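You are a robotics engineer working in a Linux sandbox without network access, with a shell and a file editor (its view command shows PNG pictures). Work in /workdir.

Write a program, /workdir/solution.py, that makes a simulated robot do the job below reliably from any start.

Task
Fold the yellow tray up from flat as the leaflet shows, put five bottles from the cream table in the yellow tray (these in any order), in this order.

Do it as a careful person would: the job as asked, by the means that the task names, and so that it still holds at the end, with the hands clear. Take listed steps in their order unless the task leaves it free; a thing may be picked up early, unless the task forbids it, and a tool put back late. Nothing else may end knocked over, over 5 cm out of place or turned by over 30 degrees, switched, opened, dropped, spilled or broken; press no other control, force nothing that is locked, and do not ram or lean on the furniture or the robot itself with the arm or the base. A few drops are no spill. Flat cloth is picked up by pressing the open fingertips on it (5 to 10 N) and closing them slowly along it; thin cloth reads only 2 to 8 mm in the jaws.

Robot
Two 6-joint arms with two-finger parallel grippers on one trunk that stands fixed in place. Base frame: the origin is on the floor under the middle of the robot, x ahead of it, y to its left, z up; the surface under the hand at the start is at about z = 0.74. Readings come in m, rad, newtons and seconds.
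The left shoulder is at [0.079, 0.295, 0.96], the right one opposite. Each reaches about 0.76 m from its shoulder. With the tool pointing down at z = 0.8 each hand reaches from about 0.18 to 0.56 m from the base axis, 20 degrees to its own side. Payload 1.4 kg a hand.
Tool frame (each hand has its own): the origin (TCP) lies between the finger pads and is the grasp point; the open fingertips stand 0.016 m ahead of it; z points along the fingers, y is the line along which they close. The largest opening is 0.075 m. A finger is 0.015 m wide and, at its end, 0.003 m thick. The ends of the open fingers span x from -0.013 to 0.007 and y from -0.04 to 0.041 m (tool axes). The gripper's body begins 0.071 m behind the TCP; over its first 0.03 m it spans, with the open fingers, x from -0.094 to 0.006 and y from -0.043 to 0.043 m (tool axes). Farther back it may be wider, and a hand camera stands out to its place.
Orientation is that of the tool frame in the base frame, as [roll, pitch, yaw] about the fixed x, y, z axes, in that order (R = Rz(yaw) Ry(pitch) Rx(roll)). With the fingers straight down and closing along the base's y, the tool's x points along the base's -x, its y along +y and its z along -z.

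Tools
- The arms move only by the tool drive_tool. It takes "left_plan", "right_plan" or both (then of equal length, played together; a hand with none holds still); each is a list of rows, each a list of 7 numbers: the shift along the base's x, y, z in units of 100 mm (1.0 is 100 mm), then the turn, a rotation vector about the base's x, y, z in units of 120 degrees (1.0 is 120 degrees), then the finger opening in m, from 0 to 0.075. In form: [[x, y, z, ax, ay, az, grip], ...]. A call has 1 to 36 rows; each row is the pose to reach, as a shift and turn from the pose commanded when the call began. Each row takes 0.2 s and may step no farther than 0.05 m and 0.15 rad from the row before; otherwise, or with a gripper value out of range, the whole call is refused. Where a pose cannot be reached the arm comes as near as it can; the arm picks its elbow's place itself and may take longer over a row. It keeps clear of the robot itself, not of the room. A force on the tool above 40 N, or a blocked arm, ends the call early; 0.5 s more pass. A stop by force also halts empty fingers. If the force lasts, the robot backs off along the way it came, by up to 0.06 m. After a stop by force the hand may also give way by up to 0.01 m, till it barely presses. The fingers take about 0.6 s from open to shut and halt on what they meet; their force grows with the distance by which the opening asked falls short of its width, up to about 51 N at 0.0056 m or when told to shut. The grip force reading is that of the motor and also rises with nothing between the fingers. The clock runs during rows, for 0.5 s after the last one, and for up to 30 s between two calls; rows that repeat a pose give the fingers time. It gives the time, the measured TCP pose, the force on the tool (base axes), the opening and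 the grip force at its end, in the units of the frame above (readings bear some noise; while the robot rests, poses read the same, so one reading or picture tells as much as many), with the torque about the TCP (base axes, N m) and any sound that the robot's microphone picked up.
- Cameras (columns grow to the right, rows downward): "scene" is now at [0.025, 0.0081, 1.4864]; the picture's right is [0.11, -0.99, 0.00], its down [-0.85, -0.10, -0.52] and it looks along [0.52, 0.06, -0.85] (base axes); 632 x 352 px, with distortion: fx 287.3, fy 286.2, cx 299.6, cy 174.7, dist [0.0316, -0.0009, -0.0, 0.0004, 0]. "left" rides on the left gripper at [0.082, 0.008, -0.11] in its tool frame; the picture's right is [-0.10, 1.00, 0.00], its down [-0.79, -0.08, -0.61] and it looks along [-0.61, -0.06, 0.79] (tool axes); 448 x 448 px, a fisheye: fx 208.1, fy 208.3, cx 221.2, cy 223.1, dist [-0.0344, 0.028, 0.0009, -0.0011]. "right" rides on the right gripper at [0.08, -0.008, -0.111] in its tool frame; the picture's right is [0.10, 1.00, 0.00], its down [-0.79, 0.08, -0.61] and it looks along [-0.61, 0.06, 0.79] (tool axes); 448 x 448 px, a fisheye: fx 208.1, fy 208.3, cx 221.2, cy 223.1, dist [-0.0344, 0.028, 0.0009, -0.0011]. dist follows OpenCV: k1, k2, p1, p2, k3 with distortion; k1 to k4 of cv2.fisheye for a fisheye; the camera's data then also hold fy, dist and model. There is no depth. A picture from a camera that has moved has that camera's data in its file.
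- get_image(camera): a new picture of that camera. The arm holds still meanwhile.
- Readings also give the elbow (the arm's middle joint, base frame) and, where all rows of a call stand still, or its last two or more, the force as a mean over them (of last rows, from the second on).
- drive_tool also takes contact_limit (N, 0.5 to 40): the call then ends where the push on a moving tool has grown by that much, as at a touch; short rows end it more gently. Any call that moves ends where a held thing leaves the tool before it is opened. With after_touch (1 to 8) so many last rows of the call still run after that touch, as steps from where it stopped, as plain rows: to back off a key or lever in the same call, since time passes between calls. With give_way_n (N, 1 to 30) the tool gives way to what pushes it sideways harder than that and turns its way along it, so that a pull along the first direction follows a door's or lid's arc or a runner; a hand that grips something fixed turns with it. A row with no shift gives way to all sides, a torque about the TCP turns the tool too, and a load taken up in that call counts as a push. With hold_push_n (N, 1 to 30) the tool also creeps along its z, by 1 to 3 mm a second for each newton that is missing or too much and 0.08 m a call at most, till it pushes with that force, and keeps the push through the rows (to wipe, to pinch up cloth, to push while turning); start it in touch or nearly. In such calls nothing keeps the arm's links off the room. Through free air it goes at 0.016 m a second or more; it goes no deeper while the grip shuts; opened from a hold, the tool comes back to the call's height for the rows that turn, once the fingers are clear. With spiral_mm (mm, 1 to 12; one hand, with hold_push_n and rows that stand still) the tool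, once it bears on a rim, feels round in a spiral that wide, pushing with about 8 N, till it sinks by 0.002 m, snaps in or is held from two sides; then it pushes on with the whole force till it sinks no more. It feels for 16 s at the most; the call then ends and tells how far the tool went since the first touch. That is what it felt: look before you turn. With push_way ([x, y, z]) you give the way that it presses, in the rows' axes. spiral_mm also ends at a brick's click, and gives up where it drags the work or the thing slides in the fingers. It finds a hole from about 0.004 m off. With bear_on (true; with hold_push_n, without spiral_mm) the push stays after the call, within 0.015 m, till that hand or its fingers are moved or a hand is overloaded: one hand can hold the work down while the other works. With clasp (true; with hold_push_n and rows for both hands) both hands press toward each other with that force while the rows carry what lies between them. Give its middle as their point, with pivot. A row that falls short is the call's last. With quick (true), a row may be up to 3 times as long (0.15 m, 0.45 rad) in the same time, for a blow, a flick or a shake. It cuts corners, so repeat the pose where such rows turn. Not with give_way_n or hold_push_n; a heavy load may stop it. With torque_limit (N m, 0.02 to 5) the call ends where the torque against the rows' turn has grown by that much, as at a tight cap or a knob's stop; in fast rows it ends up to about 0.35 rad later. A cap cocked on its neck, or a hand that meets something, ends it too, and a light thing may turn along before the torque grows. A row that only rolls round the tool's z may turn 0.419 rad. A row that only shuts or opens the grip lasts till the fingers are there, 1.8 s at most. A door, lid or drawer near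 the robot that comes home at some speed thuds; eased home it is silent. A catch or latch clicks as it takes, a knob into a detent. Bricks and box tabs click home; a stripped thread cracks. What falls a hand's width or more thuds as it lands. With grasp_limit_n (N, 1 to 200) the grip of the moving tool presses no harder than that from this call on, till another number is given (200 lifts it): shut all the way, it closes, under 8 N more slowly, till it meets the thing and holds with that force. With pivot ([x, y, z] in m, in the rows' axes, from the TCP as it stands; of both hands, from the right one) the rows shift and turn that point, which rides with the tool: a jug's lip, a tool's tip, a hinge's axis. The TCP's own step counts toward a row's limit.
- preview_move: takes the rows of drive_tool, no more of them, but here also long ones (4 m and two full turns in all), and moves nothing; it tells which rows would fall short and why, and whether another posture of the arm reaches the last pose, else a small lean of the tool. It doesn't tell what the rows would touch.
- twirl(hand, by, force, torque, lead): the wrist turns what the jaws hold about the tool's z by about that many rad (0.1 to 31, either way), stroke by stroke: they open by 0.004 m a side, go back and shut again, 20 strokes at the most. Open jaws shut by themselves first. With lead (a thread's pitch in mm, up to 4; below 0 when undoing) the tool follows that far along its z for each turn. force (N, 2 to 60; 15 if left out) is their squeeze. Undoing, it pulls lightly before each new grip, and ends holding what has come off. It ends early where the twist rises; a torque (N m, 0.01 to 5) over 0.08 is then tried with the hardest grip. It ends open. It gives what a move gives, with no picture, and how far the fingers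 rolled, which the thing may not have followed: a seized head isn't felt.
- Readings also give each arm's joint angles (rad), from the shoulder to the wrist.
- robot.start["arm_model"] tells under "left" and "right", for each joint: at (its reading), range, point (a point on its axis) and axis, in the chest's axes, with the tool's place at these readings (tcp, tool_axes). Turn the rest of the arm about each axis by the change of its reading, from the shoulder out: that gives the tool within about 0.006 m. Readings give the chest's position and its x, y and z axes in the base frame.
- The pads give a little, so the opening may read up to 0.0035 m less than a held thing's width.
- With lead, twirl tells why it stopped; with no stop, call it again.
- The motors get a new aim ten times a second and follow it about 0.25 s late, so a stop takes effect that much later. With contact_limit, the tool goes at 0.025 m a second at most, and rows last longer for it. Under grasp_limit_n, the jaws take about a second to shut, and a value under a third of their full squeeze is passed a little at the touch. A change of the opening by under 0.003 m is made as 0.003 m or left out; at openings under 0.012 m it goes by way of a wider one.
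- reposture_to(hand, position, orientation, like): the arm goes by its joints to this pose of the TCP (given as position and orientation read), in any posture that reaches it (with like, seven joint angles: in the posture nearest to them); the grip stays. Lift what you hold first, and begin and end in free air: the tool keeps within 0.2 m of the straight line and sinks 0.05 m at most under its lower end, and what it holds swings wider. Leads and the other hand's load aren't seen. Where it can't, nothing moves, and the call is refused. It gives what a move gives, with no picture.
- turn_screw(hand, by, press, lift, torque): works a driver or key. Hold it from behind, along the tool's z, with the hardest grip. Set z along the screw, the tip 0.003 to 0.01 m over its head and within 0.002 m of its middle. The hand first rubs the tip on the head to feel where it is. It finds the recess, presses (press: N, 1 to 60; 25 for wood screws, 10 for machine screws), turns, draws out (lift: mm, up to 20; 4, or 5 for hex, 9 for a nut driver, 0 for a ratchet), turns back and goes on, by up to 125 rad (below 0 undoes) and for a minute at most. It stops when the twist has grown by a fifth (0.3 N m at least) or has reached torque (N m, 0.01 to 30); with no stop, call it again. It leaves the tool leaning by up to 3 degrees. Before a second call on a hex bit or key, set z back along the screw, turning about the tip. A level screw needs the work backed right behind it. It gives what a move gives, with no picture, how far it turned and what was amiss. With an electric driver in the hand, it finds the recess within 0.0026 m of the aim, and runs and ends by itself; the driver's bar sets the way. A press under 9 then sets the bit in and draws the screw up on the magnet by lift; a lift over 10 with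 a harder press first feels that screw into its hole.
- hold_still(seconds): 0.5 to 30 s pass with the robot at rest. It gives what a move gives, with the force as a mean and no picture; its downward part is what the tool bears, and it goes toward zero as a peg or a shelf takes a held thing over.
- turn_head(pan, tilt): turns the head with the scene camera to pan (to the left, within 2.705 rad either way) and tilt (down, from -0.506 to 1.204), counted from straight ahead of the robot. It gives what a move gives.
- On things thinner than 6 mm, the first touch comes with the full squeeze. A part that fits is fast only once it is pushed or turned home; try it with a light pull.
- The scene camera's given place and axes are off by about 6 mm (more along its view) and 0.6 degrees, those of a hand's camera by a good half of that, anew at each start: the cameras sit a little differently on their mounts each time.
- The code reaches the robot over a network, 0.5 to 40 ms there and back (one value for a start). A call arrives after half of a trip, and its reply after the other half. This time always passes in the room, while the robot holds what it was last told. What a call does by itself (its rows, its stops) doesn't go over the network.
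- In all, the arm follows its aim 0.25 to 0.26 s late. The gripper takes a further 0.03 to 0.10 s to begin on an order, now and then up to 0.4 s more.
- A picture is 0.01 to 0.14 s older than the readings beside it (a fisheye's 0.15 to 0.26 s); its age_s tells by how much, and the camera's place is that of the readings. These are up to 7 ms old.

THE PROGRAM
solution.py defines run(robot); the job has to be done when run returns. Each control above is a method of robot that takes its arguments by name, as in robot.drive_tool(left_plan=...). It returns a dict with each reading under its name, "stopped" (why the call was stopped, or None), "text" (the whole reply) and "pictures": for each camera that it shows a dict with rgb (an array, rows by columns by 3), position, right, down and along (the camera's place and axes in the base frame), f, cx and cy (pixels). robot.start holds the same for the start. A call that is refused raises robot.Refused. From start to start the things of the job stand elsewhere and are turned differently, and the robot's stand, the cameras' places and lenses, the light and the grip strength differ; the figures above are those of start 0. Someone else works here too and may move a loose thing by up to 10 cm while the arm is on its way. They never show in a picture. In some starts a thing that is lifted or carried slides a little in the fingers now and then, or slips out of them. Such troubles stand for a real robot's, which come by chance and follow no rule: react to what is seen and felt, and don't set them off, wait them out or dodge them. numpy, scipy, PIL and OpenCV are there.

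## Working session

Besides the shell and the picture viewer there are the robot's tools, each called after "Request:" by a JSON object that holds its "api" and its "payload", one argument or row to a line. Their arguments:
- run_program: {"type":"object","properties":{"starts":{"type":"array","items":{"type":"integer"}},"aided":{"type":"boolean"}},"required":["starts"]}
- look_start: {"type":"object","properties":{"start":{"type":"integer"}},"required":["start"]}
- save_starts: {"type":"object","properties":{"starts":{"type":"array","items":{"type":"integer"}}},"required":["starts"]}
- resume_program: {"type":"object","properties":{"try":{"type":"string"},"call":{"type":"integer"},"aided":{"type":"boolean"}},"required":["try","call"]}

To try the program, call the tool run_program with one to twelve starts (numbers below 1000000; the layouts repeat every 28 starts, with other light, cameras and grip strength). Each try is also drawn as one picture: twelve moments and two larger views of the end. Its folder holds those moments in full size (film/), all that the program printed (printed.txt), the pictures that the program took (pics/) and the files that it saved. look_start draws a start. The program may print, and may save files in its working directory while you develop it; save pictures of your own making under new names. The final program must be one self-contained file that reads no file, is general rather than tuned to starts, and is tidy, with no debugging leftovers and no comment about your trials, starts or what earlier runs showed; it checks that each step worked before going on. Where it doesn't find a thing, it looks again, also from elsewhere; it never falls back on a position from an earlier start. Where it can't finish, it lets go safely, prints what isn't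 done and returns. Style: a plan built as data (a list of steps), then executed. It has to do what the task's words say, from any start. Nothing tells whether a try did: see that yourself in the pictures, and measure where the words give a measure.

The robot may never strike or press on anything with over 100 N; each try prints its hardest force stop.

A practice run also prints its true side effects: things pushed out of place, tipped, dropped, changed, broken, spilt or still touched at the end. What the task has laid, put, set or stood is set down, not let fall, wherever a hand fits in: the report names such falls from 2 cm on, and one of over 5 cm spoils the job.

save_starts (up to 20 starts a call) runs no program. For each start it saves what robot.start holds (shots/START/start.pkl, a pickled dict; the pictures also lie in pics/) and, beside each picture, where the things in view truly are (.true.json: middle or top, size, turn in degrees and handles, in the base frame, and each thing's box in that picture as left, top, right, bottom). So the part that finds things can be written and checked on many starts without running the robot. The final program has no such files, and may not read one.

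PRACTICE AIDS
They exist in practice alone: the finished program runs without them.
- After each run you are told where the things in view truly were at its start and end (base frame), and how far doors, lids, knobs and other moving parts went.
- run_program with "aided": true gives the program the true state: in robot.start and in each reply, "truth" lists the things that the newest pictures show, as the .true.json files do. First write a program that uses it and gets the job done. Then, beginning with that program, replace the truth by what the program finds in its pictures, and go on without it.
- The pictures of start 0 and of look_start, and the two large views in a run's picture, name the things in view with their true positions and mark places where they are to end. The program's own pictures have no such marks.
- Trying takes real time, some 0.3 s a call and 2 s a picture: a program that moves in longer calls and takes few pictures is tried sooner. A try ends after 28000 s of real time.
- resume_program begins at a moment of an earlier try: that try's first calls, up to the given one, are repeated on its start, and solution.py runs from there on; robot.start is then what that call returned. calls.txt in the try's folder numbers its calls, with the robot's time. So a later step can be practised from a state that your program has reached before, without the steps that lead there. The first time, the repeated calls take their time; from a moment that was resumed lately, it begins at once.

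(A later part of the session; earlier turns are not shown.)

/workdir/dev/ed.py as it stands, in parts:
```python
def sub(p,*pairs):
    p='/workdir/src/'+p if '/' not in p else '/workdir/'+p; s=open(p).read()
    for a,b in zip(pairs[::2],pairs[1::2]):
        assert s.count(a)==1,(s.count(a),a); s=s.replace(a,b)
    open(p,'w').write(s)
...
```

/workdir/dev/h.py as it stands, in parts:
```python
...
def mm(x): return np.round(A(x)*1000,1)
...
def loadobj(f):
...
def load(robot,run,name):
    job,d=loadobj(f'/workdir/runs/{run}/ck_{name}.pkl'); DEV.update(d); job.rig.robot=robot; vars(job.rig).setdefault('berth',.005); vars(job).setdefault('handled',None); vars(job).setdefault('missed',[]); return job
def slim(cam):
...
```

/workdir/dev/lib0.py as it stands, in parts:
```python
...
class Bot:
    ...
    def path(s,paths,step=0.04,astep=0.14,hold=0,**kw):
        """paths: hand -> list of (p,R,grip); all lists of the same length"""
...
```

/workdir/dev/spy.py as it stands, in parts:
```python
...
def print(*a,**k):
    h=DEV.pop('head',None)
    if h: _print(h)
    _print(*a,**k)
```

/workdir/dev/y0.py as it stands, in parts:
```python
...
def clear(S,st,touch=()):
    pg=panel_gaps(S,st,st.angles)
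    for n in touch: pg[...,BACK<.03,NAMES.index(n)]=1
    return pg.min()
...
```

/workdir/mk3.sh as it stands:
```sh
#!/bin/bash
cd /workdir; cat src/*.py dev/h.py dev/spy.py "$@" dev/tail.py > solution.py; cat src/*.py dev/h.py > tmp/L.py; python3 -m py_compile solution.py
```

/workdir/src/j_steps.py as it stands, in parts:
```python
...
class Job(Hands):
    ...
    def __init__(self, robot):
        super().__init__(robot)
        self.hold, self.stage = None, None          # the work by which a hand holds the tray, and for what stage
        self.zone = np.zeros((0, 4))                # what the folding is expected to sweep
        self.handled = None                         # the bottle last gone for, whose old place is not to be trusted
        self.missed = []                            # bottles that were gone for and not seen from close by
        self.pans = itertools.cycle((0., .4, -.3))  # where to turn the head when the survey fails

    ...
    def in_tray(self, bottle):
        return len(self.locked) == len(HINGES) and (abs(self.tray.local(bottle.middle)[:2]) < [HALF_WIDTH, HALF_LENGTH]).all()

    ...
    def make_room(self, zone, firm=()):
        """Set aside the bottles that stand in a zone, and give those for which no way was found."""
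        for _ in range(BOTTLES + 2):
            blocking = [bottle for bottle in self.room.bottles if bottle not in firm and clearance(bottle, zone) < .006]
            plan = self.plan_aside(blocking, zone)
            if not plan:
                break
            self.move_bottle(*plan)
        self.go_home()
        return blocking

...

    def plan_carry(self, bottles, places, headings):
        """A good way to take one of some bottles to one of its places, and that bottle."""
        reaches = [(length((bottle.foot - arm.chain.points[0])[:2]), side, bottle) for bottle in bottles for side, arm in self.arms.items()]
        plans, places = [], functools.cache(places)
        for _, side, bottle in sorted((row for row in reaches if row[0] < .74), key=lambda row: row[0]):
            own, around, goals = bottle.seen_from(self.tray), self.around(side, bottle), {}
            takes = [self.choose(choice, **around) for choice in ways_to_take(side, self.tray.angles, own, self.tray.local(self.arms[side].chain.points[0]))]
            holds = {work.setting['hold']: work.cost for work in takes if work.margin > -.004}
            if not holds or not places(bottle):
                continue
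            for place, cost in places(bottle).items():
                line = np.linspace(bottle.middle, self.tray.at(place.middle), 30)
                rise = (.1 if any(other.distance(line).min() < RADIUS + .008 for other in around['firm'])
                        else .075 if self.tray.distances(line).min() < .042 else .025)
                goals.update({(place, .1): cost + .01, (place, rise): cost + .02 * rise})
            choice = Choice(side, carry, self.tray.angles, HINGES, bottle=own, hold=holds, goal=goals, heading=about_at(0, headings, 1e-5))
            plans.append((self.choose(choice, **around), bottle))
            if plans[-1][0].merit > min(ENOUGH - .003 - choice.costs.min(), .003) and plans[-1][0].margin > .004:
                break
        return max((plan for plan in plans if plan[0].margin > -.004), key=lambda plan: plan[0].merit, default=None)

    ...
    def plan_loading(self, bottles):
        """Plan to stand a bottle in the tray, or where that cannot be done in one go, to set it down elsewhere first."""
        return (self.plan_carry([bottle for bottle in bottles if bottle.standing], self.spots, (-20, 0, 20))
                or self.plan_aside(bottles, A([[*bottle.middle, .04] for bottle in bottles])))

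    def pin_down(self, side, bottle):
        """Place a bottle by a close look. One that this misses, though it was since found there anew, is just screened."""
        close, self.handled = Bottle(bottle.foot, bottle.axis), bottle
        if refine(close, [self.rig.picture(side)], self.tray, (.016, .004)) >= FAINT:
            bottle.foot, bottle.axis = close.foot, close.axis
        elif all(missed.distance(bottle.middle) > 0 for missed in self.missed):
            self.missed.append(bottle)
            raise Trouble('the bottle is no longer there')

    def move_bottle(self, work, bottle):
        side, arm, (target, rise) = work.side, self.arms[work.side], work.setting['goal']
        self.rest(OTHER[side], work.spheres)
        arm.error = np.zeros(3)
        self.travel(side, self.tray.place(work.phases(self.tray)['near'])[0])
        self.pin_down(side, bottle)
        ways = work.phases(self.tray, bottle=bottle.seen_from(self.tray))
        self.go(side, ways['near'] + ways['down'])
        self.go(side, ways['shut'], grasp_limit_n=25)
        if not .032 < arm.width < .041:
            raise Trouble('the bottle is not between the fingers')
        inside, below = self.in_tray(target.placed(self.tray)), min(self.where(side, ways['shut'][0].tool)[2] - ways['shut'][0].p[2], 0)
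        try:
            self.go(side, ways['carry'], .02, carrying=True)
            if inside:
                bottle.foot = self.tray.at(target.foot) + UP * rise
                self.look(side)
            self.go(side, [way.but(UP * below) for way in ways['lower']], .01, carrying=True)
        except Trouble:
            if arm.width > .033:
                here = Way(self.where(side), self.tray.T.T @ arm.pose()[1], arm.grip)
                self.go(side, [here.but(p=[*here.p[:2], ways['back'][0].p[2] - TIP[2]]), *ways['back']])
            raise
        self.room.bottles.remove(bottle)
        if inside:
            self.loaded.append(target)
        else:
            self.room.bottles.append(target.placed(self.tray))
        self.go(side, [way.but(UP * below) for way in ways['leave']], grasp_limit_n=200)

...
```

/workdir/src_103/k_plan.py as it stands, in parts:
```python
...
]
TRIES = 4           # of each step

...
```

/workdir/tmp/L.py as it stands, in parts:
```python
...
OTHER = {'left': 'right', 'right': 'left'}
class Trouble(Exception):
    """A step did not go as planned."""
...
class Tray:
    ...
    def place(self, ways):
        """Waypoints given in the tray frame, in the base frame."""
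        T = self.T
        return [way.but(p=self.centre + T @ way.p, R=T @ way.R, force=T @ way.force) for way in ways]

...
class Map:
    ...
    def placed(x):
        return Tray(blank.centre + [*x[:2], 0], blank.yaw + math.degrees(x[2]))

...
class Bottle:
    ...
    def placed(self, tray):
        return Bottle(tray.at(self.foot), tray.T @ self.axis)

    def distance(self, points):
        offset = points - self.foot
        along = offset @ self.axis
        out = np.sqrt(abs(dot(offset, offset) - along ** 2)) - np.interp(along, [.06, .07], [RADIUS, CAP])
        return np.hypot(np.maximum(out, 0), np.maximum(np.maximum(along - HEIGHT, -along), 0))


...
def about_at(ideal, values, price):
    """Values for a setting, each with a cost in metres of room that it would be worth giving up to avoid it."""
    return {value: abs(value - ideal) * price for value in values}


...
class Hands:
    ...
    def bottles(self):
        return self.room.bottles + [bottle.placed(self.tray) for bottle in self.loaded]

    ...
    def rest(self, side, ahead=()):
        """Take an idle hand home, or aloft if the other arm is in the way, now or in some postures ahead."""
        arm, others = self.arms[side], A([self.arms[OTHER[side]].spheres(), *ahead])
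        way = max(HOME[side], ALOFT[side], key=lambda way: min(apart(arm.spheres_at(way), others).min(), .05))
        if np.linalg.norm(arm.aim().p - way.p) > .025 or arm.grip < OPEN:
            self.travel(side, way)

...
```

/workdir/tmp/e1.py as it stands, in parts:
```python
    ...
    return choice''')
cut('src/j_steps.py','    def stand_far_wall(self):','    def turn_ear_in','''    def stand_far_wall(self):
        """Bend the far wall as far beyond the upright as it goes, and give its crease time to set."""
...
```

```bash
cd /workdir; grep -E "TROUBLE|ALL DONE|GAVE|CHECKPOINT 1[5-9]|carry" runs/104_start212/out.txt | cut -c1-260 | tail -40
```

```text
 > 38 left carry {'hold': [59.43, 42.0, 0.0, 0.068], 'goal': ([0.144, 0.216, 0.0], 'S', 0.1), 'heading': 0.0} m8 [0.357 0.437] 
 > 45 left carry {'hold': [23.36, 15.0, 0.0, 0.068], 'goal': ([-0.178, 0.23, 0.0], 'S', 0.025), 'heading': 0.0} m8 [0.329 0.501] 
 > 52 left carry {'hold': [20.296, 42.0, 0.0, 0.068], 'goal': ([0.17, -0.103, 0.0], 'S', 0.075), 'heading': 0.0} m8 [0.555 0.497] 
 > 178 right carry {'hold': [28.167, 15.0, 0.0, 0.068], 'goal': ([-0.129, -0.34, 0.0], 'S', 0.025), 'heading': 0.0} m8 [ 0.358 -0.053] 
 > 185 right carry {'hold': [12.242, 50.0, 0.0, 0.068], 'goal': ([0.148, -0.166, 0.0], 'S', 0.025), 'heading': 0.0} m8 [ 0.583 -0.07 ] 
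 > 330 right carry {'hold': [17.18, 15.0, 0.0, 0.068], 'goal': ([-0.027, -0.064, 0.003], 'S', 0.075), 'heading': 0.0} m7 [ 0.338 -0.14 ] 
 > 338 left carry {'hold': [0.521, 0.0, 0.0, 0.068], 'goal': ([-0.027, 0.064, 0.003], 'S', 0.075), 'heading': 0.0} m7 [0.319 0.501] 
CHECKPOINT 15 call 347
 > 347 left carry {'hold': [-36.297, 30.0, 0.0, 0.068], 'goal': ([0.027, 0.064, 0.003], 'S', 0.075), 'heading': 0.0} m5 [0.594 0.064] 
CHECKPOINT 16 call 355
 > 355 left carry {'hold': [2.901, 42.0, 0.0, 0.068], 'goal': ([0.027, -0.064, 0.003], 'S', 0.075), 'heading': 0.0} m2 [0.634 0.46 ] 
CHECKPOINT 17 call 363
 > 363 left carry {'hold': [-28.811, 30.0, 0.0, 0.068], 'goal': ([0.0, 0.0, 0.003], 'S', 0.075), 'heading': 20} m-1 [0.635 0.139] 
!! TROUBLE 18 call 365 the left hand cannot reach that far | w+=90 e++=90 e+-=90 w-=90 e-+=90 e--=90 o+=90 t+=90 i+=90 o-=90 t-=90 i-=90 | w+=89 w-=91 e++=90 e-+=90 o+=89 t+=90 i+=89 e+-=90 e--=90 o-=89 t-=90 i-=89
 > 369 left carry {'hold': [-27.475, 30.0, 0.0, 0.068], 'goal': ([0.0, 0.0, 0.003], 'S', 0.075), 'heading': 0.0} m-2 [0.636 0.138] 
!! TROUBLE 18 call 371 the left hand cannot reach that far | w+=90 e++=90 e+-=90 w-=90 e-+=90 e--=90 o+=90 t+=90 i+=90 o-=90 t-=90 i-=90 | w+=89 w-=91 e++=90 e-+=90 o+=89 t+=90 i+=89 e+-=90 e--=90 o-=89 t-=90 i-=89
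 > 375 left carry {'hold': [-27.64, 30.0, 0.0, 0.068], 'goal': ([0.0, 0.0, 0.003], 'S', 0.075), 'heading': 0.0} m-2 [0.636 0.138] 
!! TROUBLE 18 call 377 the left hand cannot reach that far | w+=90 e++=90 e+-=90 w-=90 e-+=90 e--=90 o+=90 t+=90 i+=90 o-=90 t-=90 i-=90 | w+=89 w-=91 e++=90 e-+=90 o+=89 t+=90 i+=89 e+-=90 e--=90 o-=89 t-=90 i-=89
 > 381 left carry {'hold': [-27.57, 30.0, 0.0, 0.068], 'goal': ([0.0, 0.0, 0.003], 'S', 0.075), 'heading': 0.0} m-2 [0.636 0.138] 
!! TROUBLE 18 call 383 the left hand cannot reach that far | w+=90 e++=90 e+-=90 w-=90 e-+=90 e--=90 o+=90 t+=90 i+=90 o-=90 t-=90 i-=90 | w+=89 w-=91 e++=90 e-+=90 o+=89 t+=90 i+=89 e+-=90 e--=90 o-=89 t-=90 i-=89
GAVE UP
```

```bash
cd /workdir; python3 - <<'E'
import sys; sys.path.insert(0,'dev')
from ed import *
sub('src/j_steps.py',
"        self.missed = []                            # bottles that were gone for and not seen from close by\n",
"        self.setbacks = []                          # bottle moves that were begun and not finished, each with where it began\n",
'''    def plan_carry(self, bottles, places, headings):
        """A good way to take one of some bottles to one of its places, and that bottle."""
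''','''    def tried(self, bottle):
        """The works that were begun on a bottle where it now is."""
        return [work for work, place in self.setbacks if place.distance(bottle.middle) < 0]

    def plan_carry(self, bottles, places, headings):
        """A good way to take one of some bottles to one of its places, and that bottle. A hold that failed had less room than reckoned."""
''',
'''heading=about_at(0, headings, 1e-5))
''','''heading=about_at(0, headings, 1e-5))
            for work in self.tried(bottle):
                alike = [work.side == side and setting['hold'][1] == work.setting['hold'][1] for setting in choice.settings]
                choice.own[alike] = np.minimum(choice.own[alike], work.margin - .004)
''',
'''though it was since found there anew, is just screened."""''','''though it was found there anew after a setback, is just screened."""''',
'''        elif all(missed.distance(bottle.middle) > 0 for missed in self.missed):
            self.missed.append(bottle)
            raise''','''        elif len(self.tried(bottle)) < 2:
            raise''',
'''        self.rest(OTHER[side], work.spheres)
        arm.error = np.zeros(3)
''','''        self.setbacks.append((work, Bottle(bottle.foot, bottle.axis)))
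        self.rest(OTHER[side], work.spheres)
        arm.error = np.zeros(3)
''',
'''        self.room.bottles.remove(bottle)
        if inside:''','''        self.setbacks.pop()
        self.room.bottles.remove(bottle)
        if inside:''',
'''            if not plan:
                break
            self.move_bottle(*plan)
        raise Trouble('no way''','''            if not plan:
                self.setbacks.clear()
                break
            self.move_bottle(*plan)
        raise Trouble('no way''')
sub('src/k_plan.py','TRIES = 4 ','TRIES = 6 ')
sub('dev/h.py',"setdefault('missed',[])","setdefault('setbacks',[])")
E
./mk3.sh dev/z3.py
cat > dev/q70.py <<'E'
exec(open('/workdir/dev/u.py').read())
import time
j,d=loadobj('/workdir/runs/104_start212/ck_17.pkl'); j.setbacks=[]; j.zone=j.zone[:0]
print([b.foot for b in j.room.bottles])
for _ in range(5):
    t0=time.time(); plan=j.plan_loading(j.room.bottles)
    if not plan: print('none'); break
    w,b=plan; t=w.setting['goal'][0].placed(j.tray)
    print(w.side,w.setting['hold'],mm(w.margin),t.foot,j.in_tray(t),round(time.time()-t0,1))
    j.setbacks.append((w,Bottle(b.foot,b.axis)))
E
python3 dev/q70.py
```

```text
[array([0.6352, 0.1392, 0.74  ])]
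left (np.float64(-28.810694160731682), 30, 0, 0.068) -1.1 [0.4361 0.1035 0.743 ] True 0.5
left (np.float64(-28.810694160731682), 30, 0, 0.068) -1.1 [0.4361 0.1035 0.743 ] True 0.3
left (np.float64(-28.810694160731682), 30, 0, 0.068) -1.1 [0.4361 0.1035 0.743 ] True 0.4
left (np.float64(-28.810694160731682), 30, 0, 0.068) -1.1 [0.4361 0.1035 0.743 ] True 0.3
left (np.float64(-28.810694160731682), 30, 0, 0.068) -1.1 [0.4361 0.1035 0.743 ] True 0.5<string>:2183: DeprecationWarning: Pickle, copy, and deepcopy support will be removed from itertools in Python 3.14.
```

```bash
cd /workdir; cat src/g_room.py | sed -n 1,172p
```

```text
# ---------------------------------------------------------------- the bottles

BOTTLES, RADIUS, CAP, HEIGHT, WEIGHT = 5, .019, .015, .076, 1.1
FAINT, CLEAR = .45, .52     # how like a bottle a find has to be to count at all, and to count for more than memory
# Marks on and round a bottle: height, sideways offset, radius, and the three hues there as against the table's.
STRIPES = ((.006, -.36, .06, -.3), (.016, -.18, -.08, -.17), (.025, -.09, -.4, -.33), (.035, .72, .06, -.28),
           (.042, .5, .54, -.15), (.052, .09, .66, 0))
MARKS = A([(h, w, RADIUS, *hues) for h, *hues in STRIPES for w in (-.014, 0, .014)]
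          + [(HEIGHT, w, 0, -.06, -.14, .1) for w in (-.008, 0, .008)]
          + [(h, w, 0, 0, 0, 0) for h in (.005, .028, .048) for w in (-.024, .024)]
          + [(-.007, w, RADIUS, 0, 0, 0) for w in (-.008, .008)])


class Bottle:
    def __init__(self, foot, axis=UP):
        self.foot, self.axis = A(foot, float), A(axis, float)

    @property
    def middle(self):
        return self.foot + self.axis * HEIGHT / 2

    @property
    def standing(self):
        return self.axis[2] > .5

    def seen_from(self, tray):
        return Bottle(tray.local(self.foot), self.axis @ tray.T)

    def placed(self, tray):
        return Bottle(tray.at(self.foot), tray.T @ self.axis)

    def distance(self, points):
        offset = points - self.foot
        along = offset @ self.axis
        out = np.sqrt(abs(dot(offset, offset) - along ** 2)) - np.interp(along, [.06, .07], [RADIUS, CAP])
        return np.hypot(np.maximum(out, 0), np.maximum(np.maximum(along - HEIGHT, -along), 0))


def likeness(cameras, tray, feet, axes):
    """How well the pictures correlate with a bottle at each of these places; near and clear views count most."""
    total, weights = 0, .02
    for camera in cameras:
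        side = unit(np.cross(axes, camera.p - feet))
        height, offset, radius = MARKS.T[:3, :, None]
        points = (feet[:, None] + axes[:, None] * height + side[:, None] * offset
                  + np.cross(side, axes)[:, None] * np.sqrt(np.maximum(radius ** 2 - offset ** 2, 0)))
        pixels, lines = camera.project(points), points - camera.p
        clear = cast(tray.frames(), camera.p, unit(lines).reshape(-1, 3)).reshape(len(feet), -1) > length(lines) - .01
        shown = (clear * (1 - sample(camera.hidden, pixels, 1, 0)))[..., None] + 1e-9
        seen, model = (shown * (hues - (shown * hues).sum(1, keepdims=True) / shown.sum(1, keepdims=True))
                       for hues in (np.stack([sample(hue, pixels) for hue in camera.hues], -1), MARKS[:, 3:]))
        weight = shown.mean((1, 2)) ** 4 * np.minimum(.3 / length(lines).mean(1), 2) ** 3
        total = total + weight * (seen * model).sum((1, 2)) / np.sqrt(((seen ** 2).sum((1, 2)) + .1) * ((model ** 2).sum((1, 2)) + .1))
        weights = weights + weight
    return total / weights


def refine(bottle, cameras, tray, spans=(.012, .003)):
    """Move a bottle to where it fits the pictures best, and tell how well."""
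    for span in spans:
        shifts = A(list(itertools.product(*[np.linspace(-span, span, 9)] * 2, [0] if bottle.standing else span * A([-900, -450, 0, 450, 900]))))
        axes = Rotation.from_rotvec(np.radians(shifts[:, 2:]) * UP).apply(bottle.axis)
        middles = bottle.middle + shifts * [1, 1, 0]
        scores = likeness(cameras, tray, middles - axes * HEIGHT / 2, axes)
        weight = np.maximum(scores - scores.max() + .04, 0)
        bottle.axis = unit(weight @ axes)
        bottle.foot = weight @ middles / weight.sum() - bottle.axis * HEIGHT / 2
    return scores.max()


# ---------------------------------------------------------------- the room

LEAN = .35              # how far the leaflet leans back at the least, for its height
FINGERS = 2 * len(FINGER)
BACK = np.r_[np.tile(.016 - FINGER[:, 2], 2), np.full(len(RADII) - FINGERS, .1)]    # how far behind the fingertips
BULK = RADII + np.interp(BACK, [0, .03, .1], [0, .002, .008])


class Room:
    """The table's edges, the leaflet and the bottles, as the cameras show them."""

    def __init__(self, tray):
        """Until it is surveyed, the room is taken to be as tight as the blank allows."""
        x, y, self.z = tray.centre
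        self.near, self.left, self.right, self.bottles = x - .1, max(y + .34, .39), y - .34, []
        self.leaflet = np.eye(2), A([x + .14, y - .3, 0]), A([x + .4, y + .3, self.z + .28])

    def gaps(self, spheres, radii=BULK):
        """From each sphere to the robot's stand, its arms' pedestals, the wall, the counter and the leaflet."""
        axes, low, high = self.leaflet
        turned = np.concatenate([spheres[..., :2] @ axes - [LEAN, 0] * np.maximum(spheres[..., 2:] - self.z, 0), spheres[..., 2:]], -1)
        mirrored = np.where([0, 1, 0], abs(spheres), spheres)
        return np.min([box_distance(spheres, [-1, -1, 0], [.158, 1, .865]), self.left + .01 - spheres[..., 1],
                       box_distance(mirrored, [.079, .295, 0], [.079, .295, .96]) - .06,
                       box_distance(spheres, [self.near + .02, -2, 0], [2, self.right - .03, self.z + .13]),
                       box_distance(turned, low, high)], 0) - radii

    def bottle_gaps(self, spheres, radii, firm, loose=None):
        """From each set of spheres to the nearest bottle. Loose ones can be set aside, so they count as a near miss at worst."""
        loose = [bottle for bottle in self.bottles if bottle not in firm] if loose is None else loose
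        return np.min([np.ones(spheres.shape[:-2]), *(np.maximum((bottle.distance(spheres) - radii).min(-1), least)
                                                     for bottles, least in ((firm, -1), (loose, .005)) for bottle in bottles)], 0)

    def find_edges(self, cameras, tray):
        grid = Map(tray.centre[:2] - [.35, .6], tray.centre[:2] + [.2, .6], self.z, .004)
        lights, (x, y, _) = [], tray.centre
        for camera in cameras:
            pixels = camera.project(grid.points)
            useless = (sample(camera.arms, pixels, 1, 0) > 0) | (grown(sample(camera.card, pixels) > .5, 2) > 0)
            lights.append(np.where(useless, np.nan, np.log(sample(camera.light, pixels) + 10)))
        self.near = self.edge(lights[0][::-1, abs(grid.y - y) < .3], grid.x[::-1], x - .08)
        band = (grid.x > self.near + .01) & (grid.x < self.near + .25)
        self.left = self.edge(lights[1][band].T, grid.y, y + .25)
        self.right = self.edge(lights[0][band].T[::-1], grid.y[::-1], y - .25)

    @staticmethod
    def edge(light, places, begin):
        """The first place from begin on where most of a band of the table turns dark."""
        drop = np.ma.masked_invalid(light[:-4] - light[4:])
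        drop = np.ma.median(drop, axis=1).filled(0) * (drop.count(axis=1) >= 5)
        for i in range(np.argmin(abs(places - begin)), len(drop) - 4):
            if drop[i] > .12:
                return places[i + 2 + np.argmax(drop[i:i + 4])]
        raise Trouble('an edge of the table was not found')

    def find_leaflet(self, camera, tray):
        """The leaflet's foot is the strongest straight line a little short of its yellow drawings."""
        grid = Map([tray.centre[0] + .1, self.right], [tray.centre[0] + .55, self.left + .1], self.z, .004)
        drawn = (sample(camera.card, camera.project(grid.points)) > .3) & (grown(grid.draw(tray.outlines()), 4) == 0)
        for bottle in self.bottles:
            drawn &= bottle.distance(camera.p + (grid.points - camera.p) * (1 - .05 / (camera.p[2] - self.z))) > .02
        points = grid.points[cv2.morphologyEx(drawn.astype(np.uint8), cv2.MORPH_OPEN, np.ones((3, 3), np.uint8)) > 0]
        if len(points) < 200:
            raise Trouble('the leaflet was not found')
        lines = []
        for yaw in range(-36, 37, 2):
            axes = about(UP, yaw)
            local = points @ axes
            front = np.percentile(local[:, 0], 1)
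            strip = Map([front - .1, -.13], [front - .004, .13], self.z, .003)
            places = (strip.points + Y * local[local[:, 0] < front + .1, 1].mean()) @ axes.T
            pixels = camera.project(places)
            light = np.log(sample(camera.light, pixels) + 10)
            profile = np.stack([light, 3 * sample(camera.yellow, pixels) / np.exp(light)])
            usable = (grown(sample(camera.card, pixels) > .2, 2) + sample(camera.hidden, pixels, 1, 0) == 0) & (tray.distances(places).min(-1) > .012)
            step = abs(np.median((profile[:, 2:] - profile[:, :-2]) * (usable[2:] & usable[:-2]), axis=2)).sum(0)
            lines.append((step.max(), strip.x[1 + np.argmax(step)], axes))
        _, front, axes = max(lines, key=lambda line: line[0])
        eye, local = camera.p @ axes, points @ axes
        upright = eye + (local - eye) * ((front + .03 - eye[0]) / (local[:, 0] - eye[0]))[:, None]
        low, high = np.percentile(upright[:, 1], [1, 99])
        self.leaflet = axes[:2, :2], A([front - .008, low - .025, 0]), A([front + .15, high + .04, self.z + .28])

    def find_bottles(self, cameras, tray):
        """Look for bottles, standing or lying, wherever something red shows; give them with their likeness."""
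        grid = Map([self.near, self.right], [self.near + .6, self.left], self.z, .005)
        reds = [sample(camera.hues[0], camera.project(grid.points + .032 * UP), np.nan) for camera in cameras]
        places = grid.points[grown(np.any([red > np.nanmedian(red) + .35 for red in reds], 0), 4) > 0]
        found = {}
        if not len(places):
            return found
        poses = [(places, UP)] + [(places[::3] + UP * RADIUS - axis * HEIGHT / 2, axis)
                                  for axis in (swing(X, heading, Y) for heading in range(0, 360, 20))]
        feet, axes = np.concatenate([p for p, _ in poses]), np.concatenate([np.broadcast_to(a, p.shape) for p, a in poses])
        possible = np.all([tray.distances(feet + axes * h).min(-1) > .01 for h in (.02, .04, .06)], 0)
        scores = likeness(cameras, tray, feet, axes) * possible - .15 * (axes[:, 2] < .5)
        while scores.max() > (FAINT if len(found) < BOTTLES else .65):
            bottle = Bottle(feet[np.argmax(scores)], axes[np.argmax(scores)])
            found[bottle] = refine(bottle, cameras, tray, (.005,))
            scores[np.min([bottle.distance(feet + axes * h) for h in (.015, .03, .06)], 0) < .014] = 0
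        return found
```

```bash
cd /workdir; sed -i 's/if place.distance(bottle.middle) < 0\]/if place.distance(bottle.middle) < .002]/' src/j_steps.py; ./mk3.sh dev/z3.py; python3 dev/q70.py 2>/dev/null; ./res.sh 104_start212 17
```

```text
[array([0.6352, 0.1392, 0.74  ])]
left (np.float64(-28.810694160731682), 30, 0, 0.068) -1.1 [0.4361 0.1035 0.743 ] True 0.4
left (np.float64(-52.810694160731686), 42, 0, 0.068) 8.0 [0.4743 0.3422 0.74  ] False 1.2
left (np.float64(-52.810694160731686), 50, 0, 0.068) 8.0 [0.4743 0.3422 0.74  ] False 0.9
left (np.float64(-52.810694160731686), 42, 0, 0.068) 4.0 [0.4743 0.3422 0.74  ] False 0.8
left (np.float64(-52.810694160731686), 50, 0, 0.068) 4.0 [0.4743 0.3422 0.74  ] False 0.8
CHECKPOINT 17 call 363
```

```bash
cd /workdir; cat src/*.py > solution.py; python3 -m py_compile solution.py; python3 -m pyflakes solution.py 2>/dev/null | head; sed -n 1,260p solution.py
```

```text
"""Fold a roll-end card tray up from flat and stand five bottles in it."""
import contextlib
import functools
import itertools
import math
import re

import cv2
import numpy as np
from scipy.ndimage import map_coordinates
from scipy.optimize import least_squares
from scipy.spatial.transform import Rotation

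A = np.array
X, Y, UP = np.eye(3)
DOWN = np.diag([-1., 1., -1.])
SIDES = ('left', 'right')
OTHER = {'left': 'right', 'right': 'left'}


class Trouble(Exception):
    """A step did not go as planned."""


# ---------------------------------------------------------------- geometry

def unit(v):
    v = A(v, float)
    return v / length(v)[..., None]


def turn(vector):
    return cv2.Rodrigues(A(vector, float))[0]


def about(axis, degrees):
    return turn(A(axis) * math.radians(degrees))


def rotvec(R):
    return Rotation.from_matrix(R).as_rotvec()


def square(M):
    """The rotation nearest to M."""
    u, _, vt = np.linalg.svd(M)
    return u @ vt


def swing(start, degrees, toward=UP):
    """The direction start, swung toward another that is square to it."""
    return start * math.cos(math.radians(degrees)) + toward * math.sin(math.radians(degrees))


def bearing(v):
    return np.degrees(np.arctan2(v[..., 1], v[..., 0]))


def aimed(azimuth, lean, roll=0):
    """Fingers down, leaning toward the azimuth, the camera on the low side unless rolled."""
    return about(UP, azimuth) @ about(Y, -lean) @ about(UP, roll) @ DOWN


def wrap(angle):
    return (angle + np.pi) % (2 * np.pi) - np.pi


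def dot(a, b):
    return np.einsum('...i,...i', a, b)


def length(v):
    return np.sqrt(dot(v, v))


def box_distance(points, low, high):
    return length(points - np.clip(points, low, high))


# ---------------------------------------------------------------- the arms' kinematics and bulk

JOINTS = [0, 1, 3, 4, 5, 6]
SLACK = .007            # reach left unused: with a straight elbow the joints' friction reads as a great force
# Spheres (x, y, z, radius) that cover a finger, y counted outward from its pad, and the rest of a hand.
FINGER = A([(x, y, z, r) for z, y, r, xs in (
    (14.5, .7, 1.5, (6, 0, -5)), (8, 1.5, 2.5, (5, -3, -11)), (0, 2.5, 3.5, (4, -7, -17)),
    (-14, 4.5, 6, (2, -13, -28)), (-32, 8, 9, (-1, -22, -42)), (-52, 14, 15, (-6, -30, -55, -80))) for x in xs]) / 1000
PALM = A([(x, y, -78, 20) for x in (-10, -45, -80) for y in (-28, 0, 28)]
         + [(-44, 0, z, 33) for z in (-110, -140, -170, -200)]
         + [(25, 0, -120, 14), (52, 0, -120, 14), (82, 0, -115, 26)]) / 1000
HAND = 2 * len(FINGER) + len(PALM)
RADII = np.r_[FINGER[:, 3], FINGER[:, 3], PALM[:, 3], .048, [.042] * 6]


def hand_spheres(p, R, grip):
    half = np.broadcast_to(A(grip, float) / 2, p.shape[:-1])[..., None, None]
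    finger = FINGER[:, :3] + half * Y
    local = np.concatenate([finger, finger * [1, -1, 1], PALM[:, :3] + 0 * half], -2)
    return p[..., None, :] + local @ np.swapaxes(R, -1, -2)


class Chain:
    """Forward and inverse kinematics of one arm; all methods take stacks of poses too."""

    def __init__(self, model, origin, axes):
        self.at = A(model['at'])[JOINTS]
        self.range = A(model['range'])[JOINTS]
        self.points = origin + A(model['point'])[JOINTS] @ axes
        self.axes = unit(A(model['axis'])[JOINTS] @ axes)
        self.tcp = origin + A(model['tcp']) @ axes
        self.R = square((A(model['tool_axes']) @ axes).T)
        self.skew = A([np.cross(np.eye(3), axis) for axis in self.axes])
        P = self.points
        wrist = P[5] + self.axes[5] * ((P[4] - P[5]) @ self.axes[5])
        self.wrist = self.R.T @ (wrist - self.tcp)
        self.links = [np.linalg.norm(a - b) for a, b in ((P[1], P[2]), (P[2], P[3]), (P[3], wrist))]
        self.shoulder = np.hypot(*(P[1] - P[0])[:2]), P[1][2]
        self.zero = self.angles(self.tcp, self.R)[0]
        slopes = wrap(self.angles(*self.fk(self.at + .01 * np.eye(6))[:2])[0] - self.zero) / .01
        self.to_joints = np.linalg.inv(np.round(slopes))

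    def fk(self, q):
        """Tool place and axes, and each joint's point and axis."""
        q = A(q, float) - self.at
        R, t, points, axes = np.eye(3), np.zeros(3), [], []
        for i, K in enumerate(self.skew):
            points.append(R @ self.points[i] + t)
            axes.append(R @ self.axes[i])
            a = q[..., i, None, None]
            R = R @ (np.eye(3) + np.sin(a) * K + (1 - np.cos(a)) * (K @ K))
            t = points[-1] - R @ self.points[i]
        return (R @ self.tcp + t, R @ self.R,
                np.stack(np.broadcast_arrays(*points), -2), np.stack(np.broadcast_arrays(*axes), -2))

    def angles(self, p, R):
        """The posture as plain geometric angles, and how much reach is left."""
        upper, fore, drop = self.links
        w = p + R @ self.wrist - self.points[0]
        heading = np.arctan2(w[..., 1], w[..., 0])
        out = np.stack([np.cos(heading), np.sin(heading), 0 * heading], -1)
        side, z = np.cross(UP, out), R[..., :, 2]
        pitch = np.arctan2(dot(z, out), -z[..., 2])
        r = dot(w, out) - drop * np.sin(pitch) - self.shoulder[0]
        h = w[..., 2] + self.points[0][2] + drop * np.cos(pitch) - self.shoulder[1]
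        d = np.hypot(r, h)
        a = np.arccos(np.clip((upper ** 2 + d ** 2 - fore ** 2) / (2 * upper * d), -1, 1))
        b = np.arccos(np.clip((fore ** 2 + d ** 2 - upper ** 2) / (2 * fore * d), -1, 1))
        ahead = unit(np.cross(z, side))
        roll = np.arctan2(dot(R[..., :, 1], ahead), -dot(R[..., :, 0], ahead))
        rise = np.arctan2(h, r)
        return np.stack([heading, rise + a, rise - b, pitch, np.arcsin(np.clip(dot(z, side), -1, 1)), roll], -1), upper + fore - d

    def ik(self, p, R):
        """Joint angles, and the room left to the nearest limit (rad; below 0 is out of reach)."""
        angles, slack = self.angles(p, R)
        q = self.at + wrap(angles - self.zero) @ self.to_joints
        q[..., 5] = wrap(q[..., 5])
        room = np.minimum(q - self.range[:, 0], self.range[:, 1] - q).min(-1)
        return q, np.minimum(room, 10 * (slack - SLACK))

    def spheres(self, q, grip):
        """Centres of the spheres (see RADII) that cover hand and forearm."""
        p, R, P, _ = self.fk(q)
        fore = P[..., 3:4, :] + (P[..., 2:3, :] - P[..., 3:4, :]) * np.linspace(0, 1, 6)[:, None]
        return np.concatenate([hand_spheres(p, R, grip), P[..., 4:5, :], fore], -2)


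def apart(a, b):
    """Least gap between two arms' spheres."""
    squares = dot(a, a)[..., :, None] + dot(b, b)[..., None, :] - 2 * a @ np.swapaxes(b, -1, -2)
    return ((np.sqrt(abs(squares)) - RADII).min(-1) - RADII).min(-1)


# ---------------------------------------------------------------- cameras

class Camera:
    """A picture with its lens and its place in the base frame."""

    def __init__(self, picture):
        self.rgb = picture['rgb']
        self.p = A(picture['position'], float)
        self.R = square(A([picture['right'], picture['down'], picture['along']]).T)
        self.f = A([picture['f'], picture.get('fy', picture['f'])])
        self.centre = A([picture['cx'], picture['cy']])
        self.dist = A(picture.get('dist', [0] * 5), float)
        self.fisheye = picture.get('model') == 'fisheye'
        self.doubt = A([.006] * 3 + [.01] * 3)          # of its place (m) and axes (rad)
        self.read_colours()

    def read_colours(self):
        """Maps of each pixel's colour, and of whether it shows card or the robot."""
        smooth = cv2.GaussianBlur(self.rgb.astype(np.float32), (0, 0), .6)
        red, green, blue = np.moveaxis(smooth, -1, 0)
        self.light = (red + green) / 2
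        self.yellow = self.light - blue
        self.card = ramp(self.yellow / (self.light + 8), .38, .53) * (green > .58 * red) * (red > .9 * green)
        self.hues = [3 * (red - green) / (red + green + 30), 2 * self.yellow / (self.light + blue + 30), .6 * np.log(self.light + 10)]
        dark = ((smooth.max(2) < 95) & (np.ptp(smooth, axis=2) < 16)).astype(np.uint8)
        self.hidden = grown(cv2.morphologyEx(dark, cv2.MORPH_OPEN, np.ones((7, 7), np.uint8)), 2)
        self.arms = np.zeros_like(dark)

    def hide(self, centres, radii):
        """Mark what lies behind these spheres."""
        distances = np.linalg.norm(centres - self.p, axis=1)
        ahead = (centres - self.p) @ self.R[:, 2] > .15 * distances
        for pixel, radius in zip(self.project(centres[ahead]), (self.f[0] * radii / distances)[ahead]):
            cv2.circle(self.arms, tuple(int(c) for c in pixel), int(radius + 2), 1, -1)
        self.hidden |= self.arms

    def project(self, points, p=None, R=None):
        """Pixels of points, seen from the camera's place or from another."""
        v = (A(points, float) - (self.p if p is None else p)) @ (self.R if R is None else R)
        d = self.dist
        if self.fisheye:
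            r = np.hypot(v[..., 0], v[..., 1]) + 1e-12
            angle = np.minimum(np.arctan2(r, v[..., 2]), 1.7)
            xy = v[..., :2] * (angle * np.polyval([*d[3::-1], 1], angle ** 2) / r)[..., None]
        else:
            x, y = np.moveaxis(np.clip(v[..., :2] / np.maximum(v[..., 2:], 1e-3), -3, 3), -1, 0)
            r = x * x + y * y
            k = 1 + r * (d[0] + r * (d[1] + r * d[4]))
            xy = np.stack([x * k + 2 * d[2] * x * y + d[3] * (r + 2 * x * x),
                           y * k + 2 * d[3] * x * y + d[2] * (r + 2 * y * y)], -1)
        return xy * self.f + self.centre


def ramp(value, low, high):
    return np.clip((value - low) / (high - low), 0, 1)


def grown(mask, cells):
    return cv2.dilate(mask.astype(np.uint8), cv2.getStructuringElement(cv2.MORPH_ELLIPSE, (2 * cells + 1,) * 2))


def sample(image, pixels, outside=0., order=1):
    return map_coordinates(image, [pixels[..., 1], pixels[..., 0]], order=order, cval=outside)


def fingertip_pixel(camera, guess):
    """The upper end of the dark finger near a pixel, or None."""
    x0, y0 = np.round(guess).astype(int) - 16
    zoom = 6
    patch = camera.rgb[y0:y0 + 40, x0:x0 + 33].max(2).astype(np.float32)
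    patch = cv2.resize(patch, None, fx=zoom, fy=zoom, interpolation=cv2.INTER_CUBIC)
    dark, light = np.percentile(patch, [4, 70])
    count, labels, stats, _ = cv2.connectedComponentsWithStats((patch < dark + .45 * (light - dark)).astype(np.uint8))
    if count < 2:
        return None
    ys, xs = np.nonzero(labels == 1 + np.argmax(stats[1:, 4]))
    end = ys < ys.min() + 2 * zoom
    if ys.min() == 0 or np.ptp(xs[end]) > 8 * zoom:
        return None
    return A([x0, y0]) + (A([xs[end].mean(), ys.min()]) + .5) / zoom - .5


# ---------------------------------------------------------------- moving the soft arms

OPEN = .075
TIP = A([0, 0, .016])
STIFFNESS = A([80., 80, 80, 10, 10, 10])                # N m / rad
```

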